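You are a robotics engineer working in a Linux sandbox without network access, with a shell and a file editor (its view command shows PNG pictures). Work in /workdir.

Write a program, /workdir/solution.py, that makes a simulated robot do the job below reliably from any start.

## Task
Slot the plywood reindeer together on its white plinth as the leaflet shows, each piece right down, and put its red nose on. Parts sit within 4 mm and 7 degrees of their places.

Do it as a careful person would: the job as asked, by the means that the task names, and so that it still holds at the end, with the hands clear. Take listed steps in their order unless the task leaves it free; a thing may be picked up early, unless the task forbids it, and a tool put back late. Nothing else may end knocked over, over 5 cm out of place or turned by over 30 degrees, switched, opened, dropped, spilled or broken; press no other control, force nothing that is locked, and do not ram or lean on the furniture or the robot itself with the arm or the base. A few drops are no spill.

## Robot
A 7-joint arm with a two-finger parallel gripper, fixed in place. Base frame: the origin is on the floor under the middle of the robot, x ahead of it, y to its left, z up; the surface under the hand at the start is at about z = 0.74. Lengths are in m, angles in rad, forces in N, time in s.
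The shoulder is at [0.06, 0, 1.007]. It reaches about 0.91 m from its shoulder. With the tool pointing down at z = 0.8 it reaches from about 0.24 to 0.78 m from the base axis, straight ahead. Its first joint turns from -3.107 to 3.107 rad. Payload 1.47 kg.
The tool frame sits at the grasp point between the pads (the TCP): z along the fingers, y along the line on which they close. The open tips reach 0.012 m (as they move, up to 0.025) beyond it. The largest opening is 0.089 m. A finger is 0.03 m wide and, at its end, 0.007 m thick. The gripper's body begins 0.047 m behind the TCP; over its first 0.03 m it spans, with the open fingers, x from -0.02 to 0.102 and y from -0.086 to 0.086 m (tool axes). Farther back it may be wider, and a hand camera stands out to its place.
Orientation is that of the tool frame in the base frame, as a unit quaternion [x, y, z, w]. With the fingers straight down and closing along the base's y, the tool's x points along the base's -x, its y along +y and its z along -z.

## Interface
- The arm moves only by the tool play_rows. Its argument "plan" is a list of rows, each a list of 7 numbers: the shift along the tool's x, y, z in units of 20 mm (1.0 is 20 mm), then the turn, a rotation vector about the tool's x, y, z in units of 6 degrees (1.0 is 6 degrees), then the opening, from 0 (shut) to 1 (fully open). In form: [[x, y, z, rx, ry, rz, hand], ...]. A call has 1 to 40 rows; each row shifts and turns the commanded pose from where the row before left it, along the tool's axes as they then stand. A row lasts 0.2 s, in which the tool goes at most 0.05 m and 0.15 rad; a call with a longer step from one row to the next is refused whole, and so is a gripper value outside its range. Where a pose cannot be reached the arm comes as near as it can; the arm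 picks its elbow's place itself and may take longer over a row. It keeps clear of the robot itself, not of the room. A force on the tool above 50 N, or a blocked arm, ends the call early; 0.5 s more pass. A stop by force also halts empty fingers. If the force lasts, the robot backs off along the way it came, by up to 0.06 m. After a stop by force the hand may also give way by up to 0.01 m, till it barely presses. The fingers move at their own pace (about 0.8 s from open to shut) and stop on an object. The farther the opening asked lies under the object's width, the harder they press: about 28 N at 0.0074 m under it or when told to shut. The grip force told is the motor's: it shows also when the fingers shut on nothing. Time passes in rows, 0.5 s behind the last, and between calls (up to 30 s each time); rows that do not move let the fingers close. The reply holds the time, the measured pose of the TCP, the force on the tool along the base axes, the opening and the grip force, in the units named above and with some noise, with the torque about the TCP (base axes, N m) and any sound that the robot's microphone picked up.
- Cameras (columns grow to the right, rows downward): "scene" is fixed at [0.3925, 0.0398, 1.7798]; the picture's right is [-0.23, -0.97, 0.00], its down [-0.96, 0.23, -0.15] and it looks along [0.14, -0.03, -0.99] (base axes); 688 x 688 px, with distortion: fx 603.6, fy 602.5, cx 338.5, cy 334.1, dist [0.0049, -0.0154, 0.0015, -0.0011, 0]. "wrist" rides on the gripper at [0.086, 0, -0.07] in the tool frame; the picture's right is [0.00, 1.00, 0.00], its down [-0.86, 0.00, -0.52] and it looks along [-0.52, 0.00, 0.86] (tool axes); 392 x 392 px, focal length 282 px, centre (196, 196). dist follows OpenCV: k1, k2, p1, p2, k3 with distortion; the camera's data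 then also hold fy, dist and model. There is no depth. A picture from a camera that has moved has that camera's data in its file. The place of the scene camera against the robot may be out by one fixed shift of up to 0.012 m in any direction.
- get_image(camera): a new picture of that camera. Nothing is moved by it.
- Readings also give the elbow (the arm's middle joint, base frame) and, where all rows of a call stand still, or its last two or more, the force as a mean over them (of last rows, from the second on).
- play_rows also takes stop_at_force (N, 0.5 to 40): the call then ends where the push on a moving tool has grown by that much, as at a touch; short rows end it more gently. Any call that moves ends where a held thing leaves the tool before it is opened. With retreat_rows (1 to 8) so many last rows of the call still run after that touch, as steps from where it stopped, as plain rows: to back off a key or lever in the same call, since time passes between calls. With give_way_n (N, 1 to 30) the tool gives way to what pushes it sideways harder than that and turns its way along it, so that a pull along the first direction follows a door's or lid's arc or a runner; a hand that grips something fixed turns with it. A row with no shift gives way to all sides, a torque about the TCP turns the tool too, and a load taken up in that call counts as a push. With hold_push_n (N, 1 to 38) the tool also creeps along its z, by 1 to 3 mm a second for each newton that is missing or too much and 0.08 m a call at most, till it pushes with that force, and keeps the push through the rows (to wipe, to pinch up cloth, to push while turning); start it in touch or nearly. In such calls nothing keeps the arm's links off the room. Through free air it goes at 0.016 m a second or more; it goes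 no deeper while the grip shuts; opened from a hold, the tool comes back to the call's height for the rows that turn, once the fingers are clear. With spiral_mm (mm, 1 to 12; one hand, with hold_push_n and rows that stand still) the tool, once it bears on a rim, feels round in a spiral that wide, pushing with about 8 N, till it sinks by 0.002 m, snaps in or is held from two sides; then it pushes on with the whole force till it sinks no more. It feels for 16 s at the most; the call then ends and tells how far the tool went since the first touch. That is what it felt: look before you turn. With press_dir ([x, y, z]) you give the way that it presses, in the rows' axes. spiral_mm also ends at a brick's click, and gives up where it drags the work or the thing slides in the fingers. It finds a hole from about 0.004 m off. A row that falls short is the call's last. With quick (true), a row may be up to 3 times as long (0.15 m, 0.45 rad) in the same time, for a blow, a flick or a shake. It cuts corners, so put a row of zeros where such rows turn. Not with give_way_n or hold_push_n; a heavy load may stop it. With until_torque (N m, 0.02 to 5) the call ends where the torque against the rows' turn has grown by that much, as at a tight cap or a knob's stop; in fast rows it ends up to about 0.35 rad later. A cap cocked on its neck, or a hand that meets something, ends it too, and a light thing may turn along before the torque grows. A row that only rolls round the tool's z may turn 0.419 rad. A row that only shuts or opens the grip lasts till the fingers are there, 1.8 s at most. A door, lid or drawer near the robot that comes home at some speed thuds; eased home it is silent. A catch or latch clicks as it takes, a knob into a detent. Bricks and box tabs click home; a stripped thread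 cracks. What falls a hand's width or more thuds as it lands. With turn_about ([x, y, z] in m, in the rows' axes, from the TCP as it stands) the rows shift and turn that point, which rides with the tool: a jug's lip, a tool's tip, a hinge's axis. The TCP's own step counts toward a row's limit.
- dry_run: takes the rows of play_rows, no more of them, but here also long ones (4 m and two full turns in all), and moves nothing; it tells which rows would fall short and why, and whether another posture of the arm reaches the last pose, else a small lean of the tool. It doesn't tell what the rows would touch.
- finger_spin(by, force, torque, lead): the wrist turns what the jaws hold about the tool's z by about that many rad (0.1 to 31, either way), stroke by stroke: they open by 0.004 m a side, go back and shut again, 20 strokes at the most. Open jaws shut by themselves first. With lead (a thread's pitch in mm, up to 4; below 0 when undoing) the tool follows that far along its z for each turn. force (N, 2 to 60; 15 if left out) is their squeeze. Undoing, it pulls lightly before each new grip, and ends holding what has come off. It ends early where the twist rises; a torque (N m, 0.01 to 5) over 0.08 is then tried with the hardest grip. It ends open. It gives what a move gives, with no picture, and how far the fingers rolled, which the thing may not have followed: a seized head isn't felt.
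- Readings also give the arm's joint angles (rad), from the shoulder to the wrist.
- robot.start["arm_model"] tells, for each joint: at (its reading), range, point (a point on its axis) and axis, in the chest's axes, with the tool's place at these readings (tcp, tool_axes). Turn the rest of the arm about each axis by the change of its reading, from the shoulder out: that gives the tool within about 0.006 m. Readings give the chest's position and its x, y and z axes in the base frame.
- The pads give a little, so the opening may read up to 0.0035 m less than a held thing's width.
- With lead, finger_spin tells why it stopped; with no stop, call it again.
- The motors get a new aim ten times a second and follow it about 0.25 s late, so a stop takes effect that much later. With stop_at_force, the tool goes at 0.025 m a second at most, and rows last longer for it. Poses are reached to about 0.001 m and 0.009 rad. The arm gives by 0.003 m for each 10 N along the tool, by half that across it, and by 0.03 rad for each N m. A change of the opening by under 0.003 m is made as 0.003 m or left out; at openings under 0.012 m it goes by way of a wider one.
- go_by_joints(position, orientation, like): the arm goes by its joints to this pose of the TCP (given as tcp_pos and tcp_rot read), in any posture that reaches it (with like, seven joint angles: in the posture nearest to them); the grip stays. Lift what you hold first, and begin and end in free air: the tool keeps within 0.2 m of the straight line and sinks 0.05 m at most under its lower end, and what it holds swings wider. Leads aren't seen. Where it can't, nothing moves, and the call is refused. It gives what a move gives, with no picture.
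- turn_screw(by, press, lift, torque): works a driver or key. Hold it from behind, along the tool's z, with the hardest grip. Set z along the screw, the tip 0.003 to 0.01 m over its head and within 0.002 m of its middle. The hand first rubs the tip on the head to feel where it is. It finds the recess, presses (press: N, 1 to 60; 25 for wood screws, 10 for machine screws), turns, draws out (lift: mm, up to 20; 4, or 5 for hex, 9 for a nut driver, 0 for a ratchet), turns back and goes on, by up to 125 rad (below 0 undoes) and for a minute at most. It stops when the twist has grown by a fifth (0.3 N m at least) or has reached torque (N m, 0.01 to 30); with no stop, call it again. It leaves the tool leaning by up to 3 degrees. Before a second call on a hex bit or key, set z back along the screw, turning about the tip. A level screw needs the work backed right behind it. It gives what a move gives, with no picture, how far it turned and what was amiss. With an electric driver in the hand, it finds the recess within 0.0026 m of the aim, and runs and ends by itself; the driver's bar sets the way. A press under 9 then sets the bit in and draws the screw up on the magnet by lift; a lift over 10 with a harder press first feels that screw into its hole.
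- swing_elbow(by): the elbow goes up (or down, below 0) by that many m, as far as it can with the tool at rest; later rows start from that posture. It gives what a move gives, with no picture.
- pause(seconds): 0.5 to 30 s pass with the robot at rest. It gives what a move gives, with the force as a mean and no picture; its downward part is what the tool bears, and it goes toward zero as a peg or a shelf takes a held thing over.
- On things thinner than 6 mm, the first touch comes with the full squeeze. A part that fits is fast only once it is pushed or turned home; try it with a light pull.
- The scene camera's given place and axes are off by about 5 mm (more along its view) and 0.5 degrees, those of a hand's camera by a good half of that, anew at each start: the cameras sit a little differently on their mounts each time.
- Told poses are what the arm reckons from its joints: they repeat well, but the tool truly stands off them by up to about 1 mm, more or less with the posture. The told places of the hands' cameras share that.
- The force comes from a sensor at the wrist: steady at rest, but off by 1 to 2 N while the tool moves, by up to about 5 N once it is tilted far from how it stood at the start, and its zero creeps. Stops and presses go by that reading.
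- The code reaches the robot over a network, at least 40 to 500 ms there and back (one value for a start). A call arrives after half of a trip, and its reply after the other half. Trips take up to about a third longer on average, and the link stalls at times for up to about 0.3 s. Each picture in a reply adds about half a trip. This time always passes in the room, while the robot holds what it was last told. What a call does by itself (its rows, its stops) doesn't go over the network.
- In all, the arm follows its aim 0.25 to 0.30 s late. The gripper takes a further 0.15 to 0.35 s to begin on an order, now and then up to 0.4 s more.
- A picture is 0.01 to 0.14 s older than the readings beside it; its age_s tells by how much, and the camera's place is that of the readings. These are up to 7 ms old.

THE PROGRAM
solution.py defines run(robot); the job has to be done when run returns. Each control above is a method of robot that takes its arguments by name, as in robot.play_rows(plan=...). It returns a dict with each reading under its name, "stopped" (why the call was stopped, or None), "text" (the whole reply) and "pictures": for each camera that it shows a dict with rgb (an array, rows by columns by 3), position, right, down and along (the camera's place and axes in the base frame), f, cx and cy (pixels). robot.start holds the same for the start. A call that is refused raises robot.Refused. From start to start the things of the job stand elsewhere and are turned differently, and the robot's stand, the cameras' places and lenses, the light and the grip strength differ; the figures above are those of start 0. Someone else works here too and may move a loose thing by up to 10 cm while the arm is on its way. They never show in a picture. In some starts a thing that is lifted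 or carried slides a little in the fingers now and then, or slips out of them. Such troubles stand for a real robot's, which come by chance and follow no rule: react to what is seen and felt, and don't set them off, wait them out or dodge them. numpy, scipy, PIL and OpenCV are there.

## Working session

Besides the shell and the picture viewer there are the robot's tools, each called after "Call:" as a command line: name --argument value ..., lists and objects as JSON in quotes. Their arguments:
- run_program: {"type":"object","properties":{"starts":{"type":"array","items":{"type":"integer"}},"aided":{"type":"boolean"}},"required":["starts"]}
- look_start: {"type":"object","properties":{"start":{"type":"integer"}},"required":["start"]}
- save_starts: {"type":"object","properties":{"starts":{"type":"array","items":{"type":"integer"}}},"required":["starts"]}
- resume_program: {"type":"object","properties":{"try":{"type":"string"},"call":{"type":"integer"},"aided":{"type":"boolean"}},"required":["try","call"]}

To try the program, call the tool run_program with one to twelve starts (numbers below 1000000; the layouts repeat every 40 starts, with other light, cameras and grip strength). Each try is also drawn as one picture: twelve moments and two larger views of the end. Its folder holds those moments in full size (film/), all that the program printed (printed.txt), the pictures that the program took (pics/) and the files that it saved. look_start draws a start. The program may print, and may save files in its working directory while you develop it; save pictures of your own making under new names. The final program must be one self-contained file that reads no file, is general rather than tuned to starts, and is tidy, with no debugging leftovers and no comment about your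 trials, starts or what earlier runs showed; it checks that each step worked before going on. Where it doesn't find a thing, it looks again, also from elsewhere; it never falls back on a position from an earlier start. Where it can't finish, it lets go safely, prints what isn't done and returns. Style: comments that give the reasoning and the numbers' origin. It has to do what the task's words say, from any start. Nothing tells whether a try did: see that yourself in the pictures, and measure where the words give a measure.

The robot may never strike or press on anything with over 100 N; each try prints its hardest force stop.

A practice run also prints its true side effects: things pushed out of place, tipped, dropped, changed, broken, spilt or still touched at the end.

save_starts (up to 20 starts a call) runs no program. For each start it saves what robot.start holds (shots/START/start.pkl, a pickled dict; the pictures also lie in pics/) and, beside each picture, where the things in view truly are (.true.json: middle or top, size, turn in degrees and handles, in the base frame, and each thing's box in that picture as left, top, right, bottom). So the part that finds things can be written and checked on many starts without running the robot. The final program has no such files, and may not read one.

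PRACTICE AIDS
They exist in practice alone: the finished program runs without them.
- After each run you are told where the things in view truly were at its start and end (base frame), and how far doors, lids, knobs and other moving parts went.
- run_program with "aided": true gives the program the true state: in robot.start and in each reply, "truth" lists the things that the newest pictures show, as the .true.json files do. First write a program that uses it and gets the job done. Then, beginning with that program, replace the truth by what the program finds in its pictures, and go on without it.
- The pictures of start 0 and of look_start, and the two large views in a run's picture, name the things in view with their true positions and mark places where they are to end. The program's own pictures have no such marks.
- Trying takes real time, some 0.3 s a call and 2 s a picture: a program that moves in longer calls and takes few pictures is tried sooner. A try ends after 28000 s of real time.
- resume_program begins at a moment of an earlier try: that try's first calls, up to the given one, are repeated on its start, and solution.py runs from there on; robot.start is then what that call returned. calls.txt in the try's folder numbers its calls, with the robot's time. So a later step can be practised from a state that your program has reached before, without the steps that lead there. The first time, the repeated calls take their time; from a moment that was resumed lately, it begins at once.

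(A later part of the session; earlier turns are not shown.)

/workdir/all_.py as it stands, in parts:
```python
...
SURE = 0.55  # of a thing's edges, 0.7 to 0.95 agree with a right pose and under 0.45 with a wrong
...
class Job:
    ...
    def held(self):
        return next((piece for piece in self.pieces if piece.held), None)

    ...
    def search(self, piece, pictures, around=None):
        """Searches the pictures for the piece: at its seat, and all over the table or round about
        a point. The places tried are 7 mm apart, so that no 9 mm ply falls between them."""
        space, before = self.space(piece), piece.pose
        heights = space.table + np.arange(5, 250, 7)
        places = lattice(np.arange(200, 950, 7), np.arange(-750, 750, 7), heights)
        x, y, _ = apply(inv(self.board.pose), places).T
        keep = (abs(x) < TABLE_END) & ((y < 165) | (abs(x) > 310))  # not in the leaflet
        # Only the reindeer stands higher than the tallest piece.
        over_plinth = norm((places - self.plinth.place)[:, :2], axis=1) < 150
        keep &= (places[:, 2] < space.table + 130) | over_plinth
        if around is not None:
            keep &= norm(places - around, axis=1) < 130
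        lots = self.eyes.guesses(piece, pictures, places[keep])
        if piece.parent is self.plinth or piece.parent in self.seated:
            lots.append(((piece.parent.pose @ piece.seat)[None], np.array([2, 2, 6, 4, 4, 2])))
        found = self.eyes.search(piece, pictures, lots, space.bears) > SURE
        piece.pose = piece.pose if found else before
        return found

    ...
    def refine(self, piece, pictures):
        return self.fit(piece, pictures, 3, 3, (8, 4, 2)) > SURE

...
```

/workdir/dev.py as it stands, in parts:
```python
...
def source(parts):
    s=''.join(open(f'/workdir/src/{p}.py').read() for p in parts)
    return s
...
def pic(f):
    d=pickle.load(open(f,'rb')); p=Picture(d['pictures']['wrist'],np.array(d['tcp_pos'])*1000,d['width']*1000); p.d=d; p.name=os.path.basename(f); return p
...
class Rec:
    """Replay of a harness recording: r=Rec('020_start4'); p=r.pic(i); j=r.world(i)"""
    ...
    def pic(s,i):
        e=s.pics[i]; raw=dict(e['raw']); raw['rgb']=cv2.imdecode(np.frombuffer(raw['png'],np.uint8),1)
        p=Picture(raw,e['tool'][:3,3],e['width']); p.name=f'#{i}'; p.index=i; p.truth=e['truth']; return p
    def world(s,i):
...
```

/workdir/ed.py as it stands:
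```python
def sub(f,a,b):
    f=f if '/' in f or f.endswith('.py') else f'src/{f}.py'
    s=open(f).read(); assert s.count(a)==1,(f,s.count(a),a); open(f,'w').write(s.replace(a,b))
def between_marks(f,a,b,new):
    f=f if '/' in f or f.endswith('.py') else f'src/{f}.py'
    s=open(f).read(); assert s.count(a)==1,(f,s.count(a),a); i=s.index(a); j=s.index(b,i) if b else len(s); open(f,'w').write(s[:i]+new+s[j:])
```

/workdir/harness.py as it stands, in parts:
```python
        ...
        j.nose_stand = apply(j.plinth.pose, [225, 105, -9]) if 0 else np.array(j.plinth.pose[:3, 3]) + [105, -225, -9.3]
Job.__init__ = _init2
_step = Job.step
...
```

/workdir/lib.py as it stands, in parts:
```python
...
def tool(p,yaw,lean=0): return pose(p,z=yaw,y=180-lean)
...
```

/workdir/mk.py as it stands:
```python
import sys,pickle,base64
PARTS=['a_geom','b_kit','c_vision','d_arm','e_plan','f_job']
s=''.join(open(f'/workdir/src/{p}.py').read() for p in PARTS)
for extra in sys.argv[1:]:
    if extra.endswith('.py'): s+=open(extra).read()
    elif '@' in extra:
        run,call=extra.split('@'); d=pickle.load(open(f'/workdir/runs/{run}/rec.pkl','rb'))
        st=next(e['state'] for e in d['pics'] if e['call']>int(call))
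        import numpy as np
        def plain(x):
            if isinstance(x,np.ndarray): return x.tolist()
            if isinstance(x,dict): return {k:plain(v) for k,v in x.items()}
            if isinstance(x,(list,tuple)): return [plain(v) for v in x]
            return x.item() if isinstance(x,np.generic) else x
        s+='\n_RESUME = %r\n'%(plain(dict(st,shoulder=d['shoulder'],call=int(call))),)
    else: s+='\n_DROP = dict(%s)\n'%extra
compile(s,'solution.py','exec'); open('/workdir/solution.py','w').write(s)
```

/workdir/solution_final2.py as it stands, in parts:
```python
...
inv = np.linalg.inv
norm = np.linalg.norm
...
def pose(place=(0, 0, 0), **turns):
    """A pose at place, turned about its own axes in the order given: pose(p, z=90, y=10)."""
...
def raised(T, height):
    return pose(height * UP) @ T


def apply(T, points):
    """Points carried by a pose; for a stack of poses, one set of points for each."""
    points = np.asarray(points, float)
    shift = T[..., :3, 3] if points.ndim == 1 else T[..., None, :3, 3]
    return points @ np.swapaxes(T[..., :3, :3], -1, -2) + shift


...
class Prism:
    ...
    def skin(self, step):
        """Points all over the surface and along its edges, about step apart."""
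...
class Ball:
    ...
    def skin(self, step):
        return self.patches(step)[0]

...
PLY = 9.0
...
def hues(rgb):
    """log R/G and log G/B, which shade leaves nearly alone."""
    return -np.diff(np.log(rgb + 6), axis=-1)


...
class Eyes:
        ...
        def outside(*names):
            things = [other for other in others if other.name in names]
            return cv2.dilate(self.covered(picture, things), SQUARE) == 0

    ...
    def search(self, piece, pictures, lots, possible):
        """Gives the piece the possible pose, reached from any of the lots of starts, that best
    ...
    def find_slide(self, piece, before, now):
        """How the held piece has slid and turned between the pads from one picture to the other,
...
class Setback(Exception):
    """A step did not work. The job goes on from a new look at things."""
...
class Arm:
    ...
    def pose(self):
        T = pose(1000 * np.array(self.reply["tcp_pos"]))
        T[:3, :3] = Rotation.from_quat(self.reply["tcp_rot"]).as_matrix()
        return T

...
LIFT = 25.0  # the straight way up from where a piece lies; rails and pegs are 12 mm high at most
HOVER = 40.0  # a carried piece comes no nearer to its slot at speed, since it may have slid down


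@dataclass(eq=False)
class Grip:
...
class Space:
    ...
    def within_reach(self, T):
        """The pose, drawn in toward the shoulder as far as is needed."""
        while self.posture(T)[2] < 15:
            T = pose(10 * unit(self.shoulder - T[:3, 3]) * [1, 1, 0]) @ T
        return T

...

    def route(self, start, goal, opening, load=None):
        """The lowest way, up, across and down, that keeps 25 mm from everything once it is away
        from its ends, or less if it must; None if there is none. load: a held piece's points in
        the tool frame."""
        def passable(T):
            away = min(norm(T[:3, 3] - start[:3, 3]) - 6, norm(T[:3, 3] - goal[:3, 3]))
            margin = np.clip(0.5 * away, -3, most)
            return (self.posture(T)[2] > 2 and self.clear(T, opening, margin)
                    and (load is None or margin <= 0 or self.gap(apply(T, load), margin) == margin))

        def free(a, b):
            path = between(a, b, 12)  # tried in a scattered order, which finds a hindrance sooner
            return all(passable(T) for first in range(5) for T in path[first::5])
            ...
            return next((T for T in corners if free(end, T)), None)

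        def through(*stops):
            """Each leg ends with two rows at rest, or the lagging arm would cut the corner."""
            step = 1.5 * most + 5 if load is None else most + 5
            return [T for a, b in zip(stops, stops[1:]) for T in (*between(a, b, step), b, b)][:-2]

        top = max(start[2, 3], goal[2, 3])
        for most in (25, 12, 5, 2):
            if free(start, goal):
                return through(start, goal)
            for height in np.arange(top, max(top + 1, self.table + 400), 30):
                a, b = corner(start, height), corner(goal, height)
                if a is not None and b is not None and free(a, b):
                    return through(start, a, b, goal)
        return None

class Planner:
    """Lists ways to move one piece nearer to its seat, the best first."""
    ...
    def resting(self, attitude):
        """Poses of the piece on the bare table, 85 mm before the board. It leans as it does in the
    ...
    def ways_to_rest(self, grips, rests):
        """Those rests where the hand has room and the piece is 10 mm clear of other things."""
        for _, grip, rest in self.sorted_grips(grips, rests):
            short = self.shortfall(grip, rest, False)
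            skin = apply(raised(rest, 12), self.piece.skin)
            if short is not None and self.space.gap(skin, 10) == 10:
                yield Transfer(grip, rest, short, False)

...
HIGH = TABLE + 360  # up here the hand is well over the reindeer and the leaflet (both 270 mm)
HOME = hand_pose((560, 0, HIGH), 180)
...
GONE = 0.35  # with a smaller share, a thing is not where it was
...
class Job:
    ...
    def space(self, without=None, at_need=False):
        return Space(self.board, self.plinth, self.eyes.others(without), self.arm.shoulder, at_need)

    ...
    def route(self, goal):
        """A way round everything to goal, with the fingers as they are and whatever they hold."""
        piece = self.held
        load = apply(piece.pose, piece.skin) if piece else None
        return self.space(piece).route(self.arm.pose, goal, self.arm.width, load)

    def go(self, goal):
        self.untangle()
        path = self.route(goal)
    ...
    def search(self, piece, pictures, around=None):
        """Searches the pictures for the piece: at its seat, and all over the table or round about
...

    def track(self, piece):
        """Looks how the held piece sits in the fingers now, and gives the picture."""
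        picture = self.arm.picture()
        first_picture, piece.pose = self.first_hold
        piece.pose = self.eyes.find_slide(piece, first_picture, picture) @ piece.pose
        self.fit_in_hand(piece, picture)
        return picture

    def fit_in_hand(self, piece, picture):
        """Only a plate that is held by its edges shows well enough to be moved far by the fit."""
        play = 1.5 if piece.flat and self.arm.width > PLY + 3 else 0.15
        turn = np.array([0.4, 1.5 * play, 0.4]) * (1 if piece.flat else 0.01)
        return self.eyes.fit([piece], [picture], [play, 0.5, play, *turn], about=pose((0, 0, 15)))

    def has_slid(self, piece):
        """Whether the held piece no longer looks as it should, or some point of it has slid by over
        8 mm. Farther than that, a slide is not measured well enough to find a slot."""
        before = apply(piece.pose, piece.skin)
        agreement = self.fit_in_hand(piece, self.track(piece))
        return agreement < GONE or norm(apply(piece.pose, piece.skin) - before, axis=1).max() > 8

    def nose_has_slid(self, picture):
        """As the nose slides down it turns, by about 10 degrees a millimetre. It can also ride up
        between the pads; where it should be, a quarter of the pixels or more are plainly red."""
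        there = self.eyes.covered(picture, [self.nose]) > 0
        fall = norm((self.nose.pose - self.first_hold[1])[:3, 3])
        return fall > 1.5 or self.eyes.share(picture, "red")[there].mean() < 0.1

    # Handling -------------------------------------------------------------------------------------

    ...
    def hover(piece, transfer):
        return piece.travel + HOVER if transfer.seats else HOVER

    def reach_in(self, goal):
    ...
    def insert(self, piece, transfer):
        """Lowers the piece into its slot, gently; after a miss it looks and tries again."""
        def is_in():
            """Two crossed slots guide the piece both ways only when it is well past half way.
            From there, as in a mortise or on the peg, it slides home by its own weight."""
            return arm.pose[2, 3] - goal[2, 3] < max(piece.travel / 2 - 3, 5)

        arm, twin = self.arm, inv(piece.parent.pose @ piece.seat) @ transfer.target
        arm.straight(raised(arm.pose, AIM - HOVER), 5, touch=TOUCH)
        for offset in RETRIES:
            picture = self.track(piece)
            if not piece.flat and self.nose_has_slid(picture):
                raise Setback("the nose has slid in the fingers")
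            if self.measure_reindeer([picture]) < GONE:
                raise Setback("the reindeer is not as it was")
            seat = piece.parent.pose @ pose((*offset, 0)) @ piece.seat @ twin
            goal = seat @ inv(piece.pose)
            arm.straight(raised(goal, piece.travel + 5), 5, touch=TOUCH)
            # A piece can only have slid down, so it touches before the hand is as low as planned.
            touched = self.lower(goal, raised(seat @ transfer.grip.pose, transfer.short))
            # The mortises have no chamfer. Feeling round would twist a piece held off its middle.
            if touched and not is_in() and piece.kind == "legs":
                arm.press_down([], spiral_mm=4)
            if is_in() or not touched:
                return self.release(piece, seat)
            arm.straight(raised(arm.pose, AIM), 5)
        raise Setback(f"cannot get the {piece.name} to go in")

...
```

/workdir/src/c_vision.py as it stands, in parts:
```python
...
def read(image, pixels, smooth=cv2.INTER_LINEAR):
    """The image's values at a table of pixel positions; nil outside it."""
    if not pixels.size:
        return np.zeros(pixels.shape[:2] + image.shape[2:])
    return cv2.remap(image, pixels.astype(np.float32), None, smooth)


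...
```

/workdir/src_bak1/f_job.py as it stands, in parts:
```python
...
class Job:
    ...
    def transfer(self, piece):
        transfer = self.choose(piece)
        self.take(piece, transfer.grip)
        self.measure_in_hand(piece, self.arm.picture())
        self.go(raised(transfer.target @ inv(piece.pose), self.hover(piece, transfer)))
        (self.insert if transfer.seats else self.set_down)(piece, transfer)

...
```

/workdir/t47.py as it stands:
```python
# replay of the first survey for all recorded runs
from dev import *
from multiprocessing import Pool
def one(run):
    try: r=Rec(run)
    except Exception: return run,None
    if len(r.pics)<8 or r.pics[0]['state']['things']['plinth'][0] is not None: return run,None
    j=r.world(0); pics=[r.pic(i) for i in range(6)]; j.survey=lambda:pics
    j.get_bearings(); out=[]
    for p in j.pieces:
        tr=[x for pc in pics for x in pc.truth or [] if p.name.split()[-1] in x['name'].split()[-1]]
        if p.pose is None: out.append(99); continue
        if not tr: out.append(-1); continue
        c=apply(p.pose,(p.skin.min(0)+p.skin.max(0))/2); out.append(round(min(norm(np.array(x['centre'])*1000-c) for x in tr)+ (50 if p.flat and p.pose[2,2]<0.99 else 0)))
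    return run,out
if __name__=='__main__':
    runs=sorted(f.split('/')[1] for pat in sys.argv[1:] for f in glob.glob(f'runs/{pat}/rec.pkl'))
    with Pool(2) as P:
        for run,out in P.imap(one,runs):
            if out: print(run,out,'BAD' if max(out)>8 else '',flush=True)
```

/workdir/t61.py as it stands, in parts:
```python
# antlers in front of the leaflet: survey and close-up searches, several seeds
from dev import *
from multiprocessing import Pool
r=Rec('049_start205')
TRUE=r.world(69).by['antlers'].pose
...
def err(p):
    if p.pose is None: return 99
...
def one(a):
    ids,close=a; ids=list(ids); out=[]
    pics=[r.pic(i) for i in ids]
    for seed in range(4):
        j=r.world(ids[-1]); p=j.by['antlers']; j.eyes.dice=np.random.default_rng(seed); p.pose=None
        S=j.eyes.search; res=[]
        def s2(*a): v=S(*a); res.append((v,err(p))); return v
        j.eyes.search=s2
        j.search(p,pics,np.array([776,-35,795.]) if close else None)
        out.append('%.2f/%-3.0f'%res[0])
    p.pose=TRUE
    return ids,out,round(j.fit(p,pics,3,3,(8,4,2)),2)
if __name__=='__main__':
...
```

```bash
cd /workdir && diff -r src src_bak8; grep -c "development harness" solution.py; python3 mk.py && cp solution_final2.py solution.py && cmp solution.py solution_final2.py && echo restored
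```

```text
diff -r src/c_vision.py src_bak8/c_vision.py
165,166c165
<             yellow = (hues(cv2.blur(picture.rgb, (3, 3))) - self.white)[..., 1] > 0.21  # paper: 0.15
<             sure = outside("racks") & (outside("leaflet") | yellow) & (outside("plinth") | ~dazzled)
---
>             sure = outside("racks", "leaflet") & (outside("plinth") | ~dazzled)
271,272c270
<                 sigma, about = 0.4 * spread + 0.5, pose(piece.place)
<                 agreement = self.fit([piece], pictures, sigma, (10, 6, 3, 2), about)
---
>                 agreement = self.fit([piece], pictures, 0.4 * spread + 0.5, about=pose(piece.place))
1
restored
```

```bash
cd /workdir && python3 - <<'E'
from ed import *
sub('c_vision','''            yellow = (hues(cv2.blur(picture.rgb, (3, 3))) - self.white)[..., 1] > 0.21  # paper: 0.15
            sure = outside("racks") & (outside("leaflet") | yellow) & (outside("plinth") | ~dazzled)
''','''            # Lit by the board, the paper's second hue is about 0.15; that of cream is 0.24.
            yellow = (hues(cv2.blur(picture.rgb, (3, 3))) - self.white)[..., 1] > 0.21
            sure = outside("racks") & (outside("leaflet") | yellow) & (outside("plinth") | ~dazzled)
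''')
between_marks('f_job','    def track(self, piece):','    def nose_has_slid','''    def track(self, piece):
        """Looks how the held piece sits in the fingers now. Gives the picture, and whether that is
        known: a piece that has slid too far to be followed no longer looks as it should."""
        picture = self.arm.picture()
        first_picture, piece.pose = self.first_hold
        piece.pose = self.eyes.find_slide(piece, first_picture, picture) @ piece.pose
        agreement = self.fit_in_hand(piece, picture)
        return picture, agreement > GONE if piece.flat else not self.nose_has_slid(picture)

    def fit_in_hand(self, piece, picture):
        """Only a plate that is held by its edges shows well enough to be moved far by the fit. It
        may also have settled between the pads by a few degrees, which takes a wider search."""
        fit, pads = self.eyes.fit, pose((0, 0, 15))
        by_edges = piece.flat and self.arm.width > PLY + 3
        play = 1.5 if by_edges else 0.15
        turn = np.array([0.4, 1.5 * play, 0.4]) * (1 if piece.flat else 0.01)
        agreement = fit([piece], [picture], [play, 0.5, play, *turn], about=pads)
        if by_edges and agreement < GONE:
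            agreement = fit([piece], [picture], np.full(6, play), (16, 8, 4, 2), pads)
        return agreement

    def has_slid(self, piece):
        """Whether some point of the held piece has slid by over 8 mm. Farther than that, a slide
        is not measured well enough to find a slot."""
        before = apply(piece.pose, piece.skin)
        _, known = self.track(piece)
        return not known or norm(apply(piece.pose, piece.skin) - before, axis=1).max() > 8

''')
sub('f_job','''            picture = self.track(piece)
            if not piece.flat and self.nose_has_slid(picture):
                raise Setback("the nose has slid in the fingers")
''','''            picture, known = self.track(piece)
            if not known:
                raise Setback(f"the {piece.name} slid too far in the fingers")
''')
sub('f_job','''        """A way round everything to goal, with the fingers as they are and whatever they hold."""
        piece = self.held
        load = apply(piece.pose, piece.skin) if piece else None
        return self.space(piece).route(self.arm.pose, goal, self.arm.width, load)
''','''        """A way round everything to goal, with the fingers as they are and whatever they hold.
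        After a setback, a held piece may hang up to 50 mm off where it is thought to be."""
        piece = self.held
        load = apply(piece.pose, piece.skin) if piece else None
        berths = (60, *BERTHS) if piece and self.unsure else BERTHS
        return self.space(piece).route(self.arm.pose, goal, self.arm.width, load, berths)
''')
sub('f_job','''        return piece.travel + HOVER if transfer.seats else HOVER
''','''        return HOVER + (piece.travel if transfer.seats else 20)
''')
sub('e_plan','''HOVER = 40.0  # a carried piece comes no nearer to its slot at speed, since it may have slid down
''','''HOVER = 40.0  # a carried piece comes no nearer to its slot at speed, since it may have slid down
BERTHS = (25, 12, 5, 2)  # how far a way keeps from everything, if it can; the arm cuts corners
''')
sub('e_plan','''    def route(self, start, goal, opening, load=None):
        """The lowest way, up, across and down, that keeps 25 mm from everything once it is away
        from its ends, or less if it must; None if there is none. load: a held piece's points in
        the tool frame."""
''','''    def route(self, start, goal, opening, load=None, berths=BERTHS):
        """The lowest way, up, across and down, that gives everything the widest of the berths once
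        it is away from its ends; None if there is none. load: a held piece's points in the tool
        frame."""
''')
sub('e_plan','''            step = 1.5 * most + 5 if load is None else most + 5
''','''            step = min(most, 25) * (1.5 if load is None else 1) + 5
''')
sub('e_plan','for most in (25, 12, 5, 2):','for most in berths:')
E
python3 mk.py && python3 lint.py; awk 'length>100' solution.py; cp solution_final2.py solution.py
cat > t64.py <<'E'
# the way aside from over the head, with the antlers slid far
from dev import *
r=Rec('049_start205')
j=r.world(11); p=j.by['antlers']; j.unsure=True
j.arm.picture=lambda: r.pic(11)
j.first_hold=(r.pic(9),r.pics[10]['state']['things']['antlers'][0])
print('known',j.track(p)[1])
t=time.time(); top=j.space(p).within_reach(raised(j.arm.pose,HIGH-j.arm.pose[2,3])); path=j.route(top); print('rise',path and len(path),round(time.time()-t,1))
type(j.arm).pose=HOME
pl=Planner(p,j.space(p)); grips=[Grip(inv(p.pose),9)]
st=[x for x in pl.ways_to_rest(grips,pl.resting(pose())) if x.short==0]
for x in st[:3]:
    for u in (False,True):
        j.unsure=u; t=time.time(); g=raised(x.target@inv(p.pose),j.hover(p,x)); path=j.route(g)
        sp=j.space(p); load=apply(p.pose,p.skin)
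        print(u,g[:3,3],len(path),'least gap',round(min(sp.tree.query(apply(T,load))[0].min() for T in path)),round(time.time()-t,1))
j=r.world(72); p=j.by['antlers']; j.arm.picture=lambda: r.pic(72); j.first_hold=(r.pic(70),r.pics[71]['state']['things']['antlers'][0])
print('edge known',j.track(p)[1],apply(r.pic(72).tool@p.pose,(p.skin.min(0)+p.skin.max(0))/2),[x['centre'] for x in r.pic(72).truth if 'antl' in x['name']])
E
python3 t64.py
```

```text
missing attr Piece middle 418
known False
rise 3 0.0
False [397.03  32.2  856.7 ] 29 least gap 74 0.1
True [397.03  32.2  856.7 ] 29 least gap 74 0.1
False [389.35  85.22 856.7 ] 27 least gap 74 0.1
True [389.35  85.22 856.7 ] 27 least gap 74 0.1
False [ 389.71 -115.    856.7 ] 27 least gap 74 0.1
True [ 389.71 -115.    856.7 ] 27 least gap 74 0.1
edge known True [ 576.45  -26.81 1006.66] [[0.577, -0.028, 1.007]]
```

```bash
cd /workdir && cp src_bak8/e_plan.py src/e_plan.py && python3 - <<'E'
from ed import *
sub('f_job','''        """A way round everything to goal, with the fingers as they are and whatever they hold.
        After a setback, a held piece may hang up to 50 mm off where it is thought to be."""
        piece = self.held
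        load = apply(piece.pose, piece.skin) if piece else None
        berths = (60, *BERTHS) if piece and self.unsure else BERTHS
        return self.space(piece).route(self.arm.pose, goal, self.arm.width, load, berths)
''','''        """A way round everything to goal, with the fingers as they are and whatever they hold."""
        piece = self.held
        load = apply(piece.pose, piece.skin) if piece else None
        return self.space(piece).route(self.arm.pose, goal, self.arm.width, load)
''')
sub('f_job','''        return HOVER + (piece.travel if transfer.seats else 20)
''','''        return piece.travel + HOVER if transfer.seats else HOVER
''')
E
diff -r src_bak8 src; python3 -c "import dev"; (timeout 560 python3 t34.py '03[4-7]*' > t34a.out 2>&1 &  timeout 560 python3 t34.py '04[0-8]*' > t34b.out 2>&1; wait); cat t34a.out t34b.out
```

```text
diff -r src_bak8/c_vision.py src/c_vision.py
165c165,167
<             sure = outside("racks", "leaflet") & (outside("plinth") | ~dazzled)
---
>             # Lit by the board, the paper's second hue is about 0.15; that of cream is 0.24.
>             yellow = (hues(cv2.blur(picture.rgb, (3, 3))) - self.white)[..., 1] > 0.21
>             sure = outside("racks") & (outside("leaflet") | yellow) & (outside("plinth") | ~dazzled)
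270c272,273
<                 agreement = self.fit([piece], pictures, 0.4 * spread + 0.5, about=pose(piece.place))
---
>                 sigma, about = 0.4 * spread + 0.5, pose(piece.place)
>                 agreement = self.fit([piece], pictures, sigma, (10, 6, 3, 2), about)
diff -r src_bak8/f_job.py src/f_job.py
269c269,270
<         """Looks how the held piece sits in the fingers now, and gives the picture."""
---
>         """Looks how the held piece sits in the fingers now. Gives the picture, and whether that is
>         known: a piece that has slid too far to be followed no longer looks as it should."""
273,274c274,275
<         self.fit_in_hand(piece, picture)
<         return picture
---
>         agreement = self.fit_in_hand(piece, picture)
>         return picture, agreement > GONE if piece.flat else not self.nose_has_slid(picture)
277,278c278,282
<         """Only a plate that is held by its edges shows well enough to be moved far by the fit."""
<         play = 1.5 if piece.flat and self.arm.width > PLY + 3 else 0.15
---
>         """Only a plate that is held by its edges shows well enough to be moved far by the fit. It
>         may also have settled between the pads by a few degrees, which takes a wider search."""
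>         fit, pads = self.eyes.fit, pose((0, 0, 15))
>         by_edges = piece.flat and self.arm.width > PLY + 3
>         play = 1.5 if by_edges else 0.15
280c284,287
<         return self.eyes.fit([piece], [picture], [play, 0.5, play, *turn], about=pose((0, 0, 15)))
---
>         agreement = fit([piece], [picture], [play, 0.5, play, *turn], about=pads)
>         if by_edges and agreement < GONE:
>             agreement = fit([piece], [picture], np.full(6, play), (16, 8, 4, 2), pads)
>         return agreement
283,284c290,291
<         """Whether the held piece no longer looks as it should, or some point of it has slid by over
<         8 mm. Farther than that, a slide is not measured well enough to find a slot."""
---
>         """Whether some point of the held piece has slid by over 8 mm. Farther than that, a slide
>         is not measured well enough to find a slot."""
286,287c293,294
<         agreement = self.fit_in_hand(piece, self.track(piece))
<         return agreement < GONE or norm(apply(piece.pose, piece.skin) - before, axis=1).max() > 8
---
>         _, known = self.track(piece)
>         return not known or norm(apply(piece.pose, piece.skin) - before, axis=1).max() > 8
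402,404c409,411
<             picture = self.track(piece)
<             if not piece.flat and self.nose_has_slid(picture):
<                 raise Setback("the nose has slid in the fingers")
---
>             picture, known = self.track(piece)
>             if not known:
>                 raise Setback(f"the {piece.name} slid too far in the fingers")
036_start25 antlers 91 old 0.7 now True 2.5 truth ([0.439, -0.127, 0.744], 90) 3.6
036_start27 antlers 104 old 0.18 now True 2.9 truth ([0.499, -0.199, 0.749], 96) 4.1
036_start27 antlers 110 old 0.77 now True 2.9 truth ([0.499, -0.199, 0.749], 96) 5.1
036_start27 antlers 118 old 0.7 now True 2.7 truth ([0.499, -0.199, 0.749], 96) 4.6
036_start27 antlers 126 old 0.78 now True 2.5 truth ([0.499, -0.199, 0.749], 96) 5.4
036_start27 antlers 134 old 0.68 now True 3.9 truth ([0.499, -0.199, 0.749], 96) 4.4
036_start30 saddle 57 old 0.55 now True 1.1 truth ([0.765, -0.013, 0.772], 180) 3.1
036_start30 saddle 65 old 0.62 now True 0.8 truth ([0.765, -0.013, 0.772], 180) 2.9
036_start30 saddle 73 old 0.59 now True 1.1 truth ([0.765, -0.013, 0.772], 180) 2.6
036_start30 saddle 81 old 0.63 now True 1.0 truth ([0.765, -0.013, 0.772], 180) 2.6
036_start30 saddle 89 old 0.65 now True 1.0 truth ([0.765, -0.013, 0.772], 180) 2.5
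036_start32 antlers 65 old 0.49 now False None truth ([0.567, -0.174, 0.794], 9) 3.6
036_start32 antlers 74 old 0.75 now False None truth ([0.549, -0.174, 0.794], 9) 4.4
037_start27 antlers 87 old 0.38 now False None truth ([0.814, -0.071, 0.785], 55) 3.9
037_start27 antlers 93 old 0.93 now True 21.5 truth ([0.814, -0.071, 0.785], 55) 3.8
037_start27 antlers 101 old 0.47 now True 1.5 truth ([0.814, -0.071, 0.785], 55) 3.7
037_start27 antlers 107 old 0.77 now True 28.6 truth ([0.814, -0.071, 0.785], 55) 3.9
91 5
041_start20 antlers 165 old 0.0 now True 6.1 truth ([0.482, 0.314, 0.744], 90) 4.6
041_start20 antlers 171 old 0.0 now True 5.5 truth ([0.482, 0.314, 0.744], 90) 4.1
041_start20 antlers 177 old 0.0 now True 6.0 truth ([0.482, 0.314, 0.744], 90) 4.0
041_start20 antlers 183 old 0.0 now True 5.1 truth ([0.482, 0.314, 0.744], 90) 4.0
041_start20 antlers 189 old 0.0 now True 6.1 truth ([0.482, 0.314, 0.744], 90) 3.8
041_start20 antlers 195 old 0.0 now True 5.8 truth ([0.482, 0.314, 0.744], 90) 3.8
041_start20 antlers 201 old 0.0 now True 6.1 truth ([0.482, 0.314, 0.744], 90) 3.6
043_start26 nose 148 old 0.0 now True 4.8 truth ([0.434, 0.477, 0.749], 146) 1.0
043_start37 antlers 59 old 0.53 now False None truth ([0.567, -0.174, 0.794], 9) 6.2
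40 1
```

```bash
cd /workdir && sed -i "s#s=''.join(open(f'/workdir/src/{p}.py').read() for p in parts)#s=''.join(open(f'/workdir/{os.environ.get(\"SRC\",\"src\")}/{p}.py').read() for p in parts)#" dev.py && cat > t65.py <<'E'
from dev import *
CASES=[('036_start32',65),('036_start32',74),('043_start37',59),('037_start27',87),('037_start27',93),('037_start27',101),('037_start27',107)]
for run,i0 in CASES:
    r=Rec(run); ids=list(range(i0,i0+6)); pics=[r.pic(i) for i in ids]; out=[]
    tr=[x for pc in pics for x in pc.truth or [] if 'antl' in x['name']][-1]
    for seed in range(4):
        j=r.world(ids[-1]); p=j.by['antlers']; j.eyes.dice=np.random.default_rng(seed); p.pose=None
        S=j.eyes.search; res=[]
        def s2(*a):
            v=S(*a); res.append((v,99 if p.pose is None else norm(apply(p.pose,(p.skin.min(0)+p.skin.max(0))/2)-np.array(tr['centre'])*1000))); return v
        j.eyes.search=s2; j.search(p,pics); out.append('%.2f/%-3.0f'%res[0])
    print(run,i0,*out,tr['centre'],tr['tilt'],flush=True)
E
(SRC=src_bak8 python3 t65.py > o1.txt 2>&1 & python3 t65.py > o2.txt 2>&1; wait); cat o1.txt; echo; cat o2.txt; grep -n "antlers" runs/036_start32/log.txt | cut -c1-200 | tail -22
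```

```text
036_start32 65 0.49/3   0.49/3   0.48/3   0.49/3   [0.567, -0.174, 0.794] 9
036_start32 74 0.48/4   0.69/2   0.73/1   0.50/4   [0.549, -0.174, 0.794] 9
043_start37 59 0.53/4   0.53/4   0.77/1   0.77/1   [0.567, -0.174, 0.794] 9
037_start27 87 0.37/46  0.35/45  0.37/48  0.36/45  [0.814, -0.071, 0.785] 55
037_start27 93 0.92/21  0.76/26  0.92/23  0.76/30  [0.814, -0.071, 0.785] 55
037_start27 101 0.37/36  0.38/17  0.40/26  0.36/46  [0.814, -0.071, 0.785] 55
037_start27 107 0.88/20  0.88/22  0.91/29  0.90/22  [0.814, -0.071, 0.785] 55

036_start32 65 0.49/3   0.48/3   0.49/3   0.49/3   [0.567, -0.174, 0.794] 9
036_start32 74 0.48/4   0.48/4   0.75/2   0.48/4   [0.549, -0.174, 0.794] 9
043_start37 59 0.53/4   0.53/4   0.53/3   0.53/3   [0.567, -0.174, 0.794] 9
037_start27 87 0.46/10  0.79/2   0.80/2   0.80/2   [0.814, -0.071, 0.785] 55
037_start27 93 0.92/21  0.93/22  0.87/8   0.90/21  [0.814, -0.071, 0.785] 55
037_start27 101 0.80/2   0.80/2   0.80/2   0.43/9   [0.814, -0.071, 0.785] 55
037_start27 107 0.91/29  0.84/10  0.85/9   0.81/3   [0.814, -0.071, 0.785] 55
344: 683.3 c423 locate(antlers)
345: 695.7 c429  look_at(antlers, 2) -> [#103 #104]  
346: 695.7 c429  fit antlers [#103 #104] 0.74 moved[ 0.2  0.2 -0.4  0.  -0.1 -0.3]
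347: 695.7 c429 locate -> None  antlers: [ 549.2 -174.6  795. ] yaw-0.0 tilt9.2 err[ 0.2 -0.6  1. ] T:yaw-90.0 tilt9
348: 695.7 c429 is_seated(antlers) -> False  
349: 695.7 c430 choose(antlers) -> <SEAT grip(w9 c0 tip[-22.   0.  32.] z[ -0.   0. -10.]) to [561.3 -75.3 978.8] spin8 lean0>  
350: 695.7 c430 take(antlers, grip(w9 c0 tip[-22.   0.  32.] z[ -0.   0. -10.]), [ 0.  0. 25.])
352: 703.4 c434  fit antlers [#105] 0.87 moved[-0.1  0.6 -0.   0.   0.1  0. ]
355: 709.9 c438  fit antlers [#106] 0.95 moved[ 0.1 -0.   0.1  0.5  0.1  0.2]
357: 712.1 c440  fit antlers [#107] 0.94 moved[ 0.  -0.   0.   0.   0.   0.1]
358: 712.1 c440 track(antlers) -> #107  slid[ 0. -0.  0.] [0.  0.  0.1] antlers*: [ 549.5 -174.3  819.1] yaw-0.2 tilt9.1 err[-0.5 -0.3  1.1] T:yaw-90.0 tilt9
359: 718.6 c442 insert(antlers, <SEAT grip(w9 c0 tip[-22.   0.  32.] z[ -0.   0. -10.]) to [561.3 -75.3 978.8] spin8 lean0>)
361: 721.0 c444   fit antlers [#108] 0.96 moved[ 0.1 -0.   0.  -0.1  0.  -0.1]
362: 721.0 c444  track(antlers) -> #108  slid[ 0.1 -0.   0. ] [-0.1  0.  -0.1] antlers*: [ 583.2  -76.5 1002.9] yaw0.1 tilt0.2 err[0.2 0.5 0.9] T:yaw-90.0 tilt0
367: 725.9 c446  release(antlers, [583.4 -75.2 922.1] spin-152 lean180)
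369: 729.9 c448 locate(antlers)
371: 740.8 c455  look_at(antlers, 2) -> [#109 #110]  
374: 740.8 c455  fit antlers [#109 #110] 0.87 moved[ 0.3  0.1  0.6  0.4 -0.3  0.1]
375: 740.8 c455 locate -> None  antlers: [583.9 -75.  968.1] yaw0.2 tilt0.4 err[-0.1  0.   1.1] T:yaw-90.0 tilt0
376: 740.8 c455 is_seated(antlers) -> True  
424: 803.5 c496  fit antlers [#119 #120 #121] 0.79 moved[ 0.3  0.   0.  -0.  -0.   0.2]
425: 803.5 c496  is_seated(antlers) -> True  
```

```bash
cd /workdir && python3 - <<'E'
from ed import *
sub('f_job','''        found = self.eyes.search(piece, pictures, lots, space.bears) > SURE
''','''        agreement = self.eyes.search(piece, pictures, lots, space.bears)
        # A near miss may only need to lean a little more than its start allowed.
        found = agreement > SURE or (agreement > GONE and self.refine(piece, pictures))
''')
s=open('t65.py').read()
s=s.replace("j.eyes.search=s2; j.search(p,pics); out.append('%.2f/%-3.0f'%res[0])","j.eyes.search=s2; f=j.search(p,pics); out.append('%.2f/%-3.0f'%res[0]+('>%-3.0f'%norm(apply(p.pose,(p.skin.min(0)+p.skin.max(0))/2)-np.array(tr['centre'])*1000) if f else '>no '))")
open('t65.py','w').write(s)
s=open('t61.py').read()
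s=s.replace("        j.search(p,pics,np.array([776,-35,795.]) if close else None)\n        out.append('%.2f/%-3.0f'%res[0])","        f=j.search(p,pics,np.array([776,-35,795.]) if close else None)\n        out.append('%.2f/%-3.0f'%res[0]+('>%-3.0f'%err(p) if f else '>no '))")
open('t61.py','w').write(s)
E
python3 t65.py; python3 t61.py
```

```text
036_start32 65 0.49/3  >1   0.48/3  >1   0.49/3  >1   0.49/3  >1   [0.567, -0.174, 0.794] 9
036_start32 74 0.48/4  >2   0.48/4  >2   0.75/2  >2   0.48/4  >2   [0.549, -0.174, 0.794] 9
043_start37 59 0.53/4  >1   0.53/4  >1   0.53/3  >1   0.53/3  >1   [0.567, -0.174, 0.794] 9
037_start27 87 0.46/10 >no  0.79/2  >2   0.80/2  >2   0.80/2  >2   [0.814, -0.071, 0.785] 55
037_start27 93 0.92/21 >21  0.93/22 >22  0.87/8  >8   0.90/21 >21  [0.814, -0.071, 0.785] 55
037_start27 101 0.80/2  >2   0.80/2  >2   0.80/2  >2   0.43/9  >no  [0.814, -0.071, 0.785] 55
037_start27 107 0.91/29 >29  0.84/10 >10  0.85/9  >9   0.81/3  >3   [0.814, -0.071, 0.785] 55
19 6 0.90/2  >2   0.90/2  >2   0.90/2  >2   0.89/2  >2   true pose: 0.89
31 6 0.70/3  >3   0.76/3  >3   0.75/4  >4   0.73/3  >3   true pose: 0.75
37 6 0.66/4  >4   0.55/97 >98  0.49/99 >no  0.50/99 >no  true pose: 0.88
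43 6 0.78/3  >3   0.77/3  >3   0.78/4  >4   0.79/3  >3   true pose: 0.77
49 6 0.92/3  >3   0.90/2  >2   0.58/100>100 0.90/2  >2   true pose: 0.92
61 6 0.75/3  >3   0.76/2  >2   0.75/3  >3   0.76/3  >3   true pose: 0.75
25 2 0.70/0  >0   0.19/89 >no  0.71/0  >0   0.71/0  >0   true pose: 0.71
27 4 0.70/0  >0   0.41/4  >no  0.70/1  >1   0.70/0  >0   true pose: 0.7
55 2 0.50/5  >1   0.71/0  >0   0.71/0  >0   0.71/0  >0   true pose: 0.71
57 4 0.77/0  >0   0.76/0  >0   0.76/0  >0   0.76/0  >0   true pose: 0.76
```

```bash
cd /workdir && timeout 570 python3 t47.py '032*' '034*' '04*' 2>&1 | awk '{n++} /BAD/{print} END{print n" surveys"}'; python3 mk.py 048_start205@194 harness.py
```

```text
35 surveys
```

Call:
resume_program --try "047_start205" --call 234 --aided true

```text
start 205: the program ran to its end; ended at 676 s after 101 calls; force stops 0; side effects: none; picture: runs/050_start205/film.png
truly, at the start (base frame, m): pair of reindeer legs middle [0.567, 0.385, 0.8], turned -90.0 degrees; pair of reindeer legs middle [0.567, 0.325, 0.8], turned -90.0 degrees; reindeer body middle [0.697, 0.312, 0.812], turned -90.0 degrees; reindeer saddle middle [0.567, -0.195, 0.772], turned -90.0 degrees; reindeer ears middle [0.567, -0.26, 0.764], turned -90.0 degrees; reindeer antlers middle [0.567, -0.13, 0.794], turned -90.0 degrees; reindeer nose middle [0.687, -0.165, 0.766], turned -90.0 degrees; reindeer plinth middle [0.582, 0.06, 0.762], turned -90.0 degrees; reindeer work board middle [0.637, 0.06, 0.752], turned -90.0 degrees
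truly, at the end (base frame, m): pair of reindeer legs middle [0.581, 0.103, 0.814], turned -90.0 degrees; pair of reindeer legs middle [0.581, 0.013, 0.814], turned -90.0 degrees; reindeer body middle [0.581, 0.036, 0.884], turned -90.0 degrees; reindeer saddle middle [0.581, 0.066, 0.865], turned -90.0 degrees; reindeer ears middle [0.581, -0.002, 0.94], turned -90.0 degrees; reindeer antlers middle [0.581, -0.025, 0.967], turned -90.0 degrees; reindeer nose middle [0.582, -0.065, 0.934], turned -146.0 degrees; reindeer plinth middle [0.581, 0.058, 0.762], turned -90.0 degrees; reindeer work board middle [0.637, 0.059, 0.752], turned -90.0 degrees
The reindeer is finished.
```

```bash
cd /workdir && cut -c1-200 runs/050_start205/log.txt | sed -n 14,45p; head -3 runs/049_start205/calls.txt; grep -n " 57[0-9]\.\| 56[0-9]\.\| 55[0-9]\." runs/049_start205/calls.txt
```

```text
 516.9 c218 locate(antlers)
 534.9 c224  look_at(antlers, 2) -> [#6 #7]  
 534.9 c224  fit antlers [#6 #7] 0.77 moved[-0.9 -0.8 -1.4  0.2 -0.4 -0.7]
 534.9 c224 locate -> None  antlers: [ 588.4 -132.1  786.5] yaw178.6 tilt57.4 err[-0.6 -1.1  0.5] T:yaw-90.0 tilt57
 534.9 c224 is_seated(antlers) -> False  
 534.9 c225 choose(antlers) -> <SEAT grip(w9 c6 tip[17.   0.  33.3] z[-5.  0. -9.]) to [552.1 -26.8 977.7] spin3 lean30>  
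 534.9 c225 take(antlers, grip(w9 c6 tip[17.   0.  33.3] z[-5.  0. -9.]), [ 0.  0. 25.])
 537.8 c226  grip(18.00) -> None  18.3
 544.8 c229  fit antlers [#8] 0.82 moved[-0.3  0.5  0.1 -0.2  0.   0.5]
 550.8 c231  guarded False off [-0.2 -0.6 -0. ] [0.3 0.2 0.1]
 552.4 c232  grip(0) -> None  8.7
 552.4 c233  fit antlers [#9] 0.74 moved[-0.   0.1 -0.1  0.   0.1 -0.1]
 555.1 c234 take -> True  
 555.1 c235  fit antlers [#10] 0.67 moved[-0. -0. -0. -0.  0. -0.]
 555.1 c235 track(antlers) -> [#10 True]  slid[-0. -0. -0.] [-0.  0. -0.] antlers*: [ 588.1 -131.8  811.8] yaw-179.8 tilt57.5 err[-0.9 -0.8  0.8] T:yaw-90.0 tilt57
 567.3 c238 insert(antlers, <SEAT grip(w9 c6 tip[17.   0.  33.3] z[-5.  0. -9.]) to [552.1 -26.8 977.7] spin3 lean30>)
 569.9 c239  guarded False off [-0.1  0.7  0.9] [ 0.   0.  -0.1]
 569.9 c240   fit antlers [#11] 0.77 moved[-0.  -0.  -0.1 -0.1  0.1 -0. ]
 569.9 c240  track(antlers) -> [#11 True]  slid[-0.  -0.  -0.1] [-0.1  0.1 -0. ] antlers*: [ 582.8  -24.8 1004. ] yaw-179.7 tilt0.2 err[-1.2 -0.8  0. ] T:yaw-90.0 tilt0
 569.9 c240  fit plinth+++++ [#11] 0.76 moved[ 0.1 -0.4 -0.   0.1 -0.  -0.2]
 569.9 c240  fit body [#11] 0.81 moved[-0.2  0.1 -0.  -0.1  0.   0.1]
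 572.3 c241  guarded False off [ 0.  -0.7 -0.1] [ 0.   0.  -0.2]
 575.8 c242  guarded False off [-0.1  1.3 -0.3] [ 0.   0.1 -0.3]
 575.8 c242  release(antlers, [581.4 -26.9 922.9] spin65 lean180)
 577.2 c243   grip(17.70) -> None  17.7
 579.9 c244 locate(antlers)
 588.6 c247   grip(88.80) -> None  88.7
 596.0 c251  look_at(antlers, 2) -> [#12 #13]  
 596.0 c251  fit plinth+++++ [#12 #13] 0.83 moved[ 0.1  0.2  0.1 -0.2  0.1 -0.1]
 596.0 c251  fit body [#12 #13] 0.81 moved[-0.1  0.2 -0.2  0.1  0.1  0. ]
 596.0 c251  fit antlers [#12 #13] 0.81 moved[ 0.3  1.  -0.5 -0.1 -0.3  0. ]
 596.0 c251 locate -> None  antlers: [581.5 -26.  967.7] yaw-179.9 tilt0.3 err[ 0.5 -1.   0.7] T:yaw-90.0 tilt0
1 3.8 s go_by_joints
2 5.0 s pause
3 6.1 s play_rows
270:270 550.4 s play_rows
271:271 554.6 s play_rows
272:272 556.2 s play_rows
273:273 556.5 s get_image
274:274 559.0 s play_rows
275:275 559.3 s get_image
276:276 560.3 s dry_run
277:277 569.2 s play_rows
278:278 571.4 s play_rows
279:279 574.0 s play_rows
280:280 574.3 s get_image
281:281 576.3 s play_rows
282:282 577.9 s play_rows
283:283 579.7 s play_rows
```

```bash
cd /workdir && python3 - <<'E'
from ed import *
sub('harness.py',"Job.__init__ = _init2","""        if j.held: j.arm.opening = 0; j.first_hold = j.arm.picture(), j.held.pose
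Job.__init__ = _init2""")
E
python3 mk.py 049_start205@239 harness.py
```

```text
(no output)
```

Call:
resume_program --try "049_start205" --call 279 --aided true

```text
start 205: the program ran to its end; ended at 786 s after 112 calls; force stops 0; side effects: none; picture: runs/051_start205/film.png
truly, at the start (base frame, m): pair of reindeer legs middle [0.567, 0.385, 0.8], turned -90.0 degrees; pair of reindeer legs middle [0.567, 0.325, 0.8], turned -90.0 degrees; reindeer body middle [0.697, 0.312, 0.812], turned -90.0 degrees; reindeer saddle middle [0.567, -0.195, 0.772], turned -90.0 degrees; reindeer ears middle [0.567, -0.26, 0.764], turned -90.0 degrees; reindeer antlers middle [0.567, -0.13, 0.794], turned -90.0 degrees; reindeer nose middle [0.687, -0.165, 0.766], turned -90.0 degrees; reindeer plinth middle [0.582, 0.06, 0.762], turned -90.0 degrees; reindeer work board middle [0.637, 0.06, 0.752], turned -90.0 degrees
truly, at the end (base frame, m): pair of reindeer legs middle [0.581, 0.103, 0.814], turned -90.0 degrees; pair of reindeer legs middle [0.581, 0.013, 0.814], turned -90.0 degrees; reindeer body middle [0.581, 0.036, 0.884], turned -90.0 degrees; reindeer saddle middle [0.581, 0.066, 0.865], turned -91.0 degrees; reindeer ears middle [0.581, -0.002, 0.94], turned -90.0 degrees; reindeer antlers middle [0.581, -0.026, 0.967], turned 90.0 degrees; reindeer nose middle [0.581, -0.065, 0.934], turned -146.0 degrees; reindeer plinth middle [0.581, 0.058, 0.762], turned -90.0 degrees; reindeer work board middle [0.637, 0.059, 0.752], turned -90.0 degrees
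The reindeer is finished.
```

```bash
cd /workdir && python3 mk.py 048_start205@194 harness.py
```

```text
(no output)
```

Call:
resume_program --try "047_start205" --call 303 --aided true

```text
start 205: the program ran to its end; ended at 828 s after 100 calls; force stops 0; side effects: none; picture: runs/052_start205/film.png
truly, at the start (base frame, m): pair of reindeer legs middle [0.567, 0.385, 0.8], turned -90.0 degrees; pair of reindeer legs middle [0.567, 0.325, 0.8], turned -90.0 degrees; reindeer body middle [0.697, 0.312, 0.812], turned -90.0 degrees; reindeer saddle middle [0.567, -0.195, 0.772], turned -90.0 degrees; reindeer ears middle [0.567, -0.26, 0.764], turned -90.0 degrees; reindeer antlers middle [0.567, -0.13, 0.794], turned -90.0 degrees; reindeer nose middle [0.687, -0.165, 0.766], turned -90.0 degrees; reindeer plinth middle [0.582, 0.06, 0.762], turned -90.0 degrees; reindeer work board middle [0.637, 0.06, 0.752], turned -90.0 degrees
truly, at the end (base frame, m): pair of reindeer legs middle [0.581, 0.104, 0.814], turned -90.0 degrees; pair of reindeer legs middle [0.581, 0.013, 0.814], turned -90.0 degrees; reindeer body middle [0.581, 0.035, 0.884], turned -90.0 degrees; reindeer saddle middle [0.581, 0.066, 0.865], turned -90.0 degrees; reindeer ears middle [0.582, -0.002, 0.94], turned -89.0 degrees; reindeer antlers middle [0.582, -0.026, 0.967], turned -90.0 degrees; reindeer nose middle [0.582, -0.065, 0.934], turned -161.0 degrees; reindeer plinth middle [0.581, 0.058, 0.762], turned -90.0 degrees; reindeer work board middle [0.637, 0.059, 0.752], turned -90.0 degrees
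The reindeer is finished.
```

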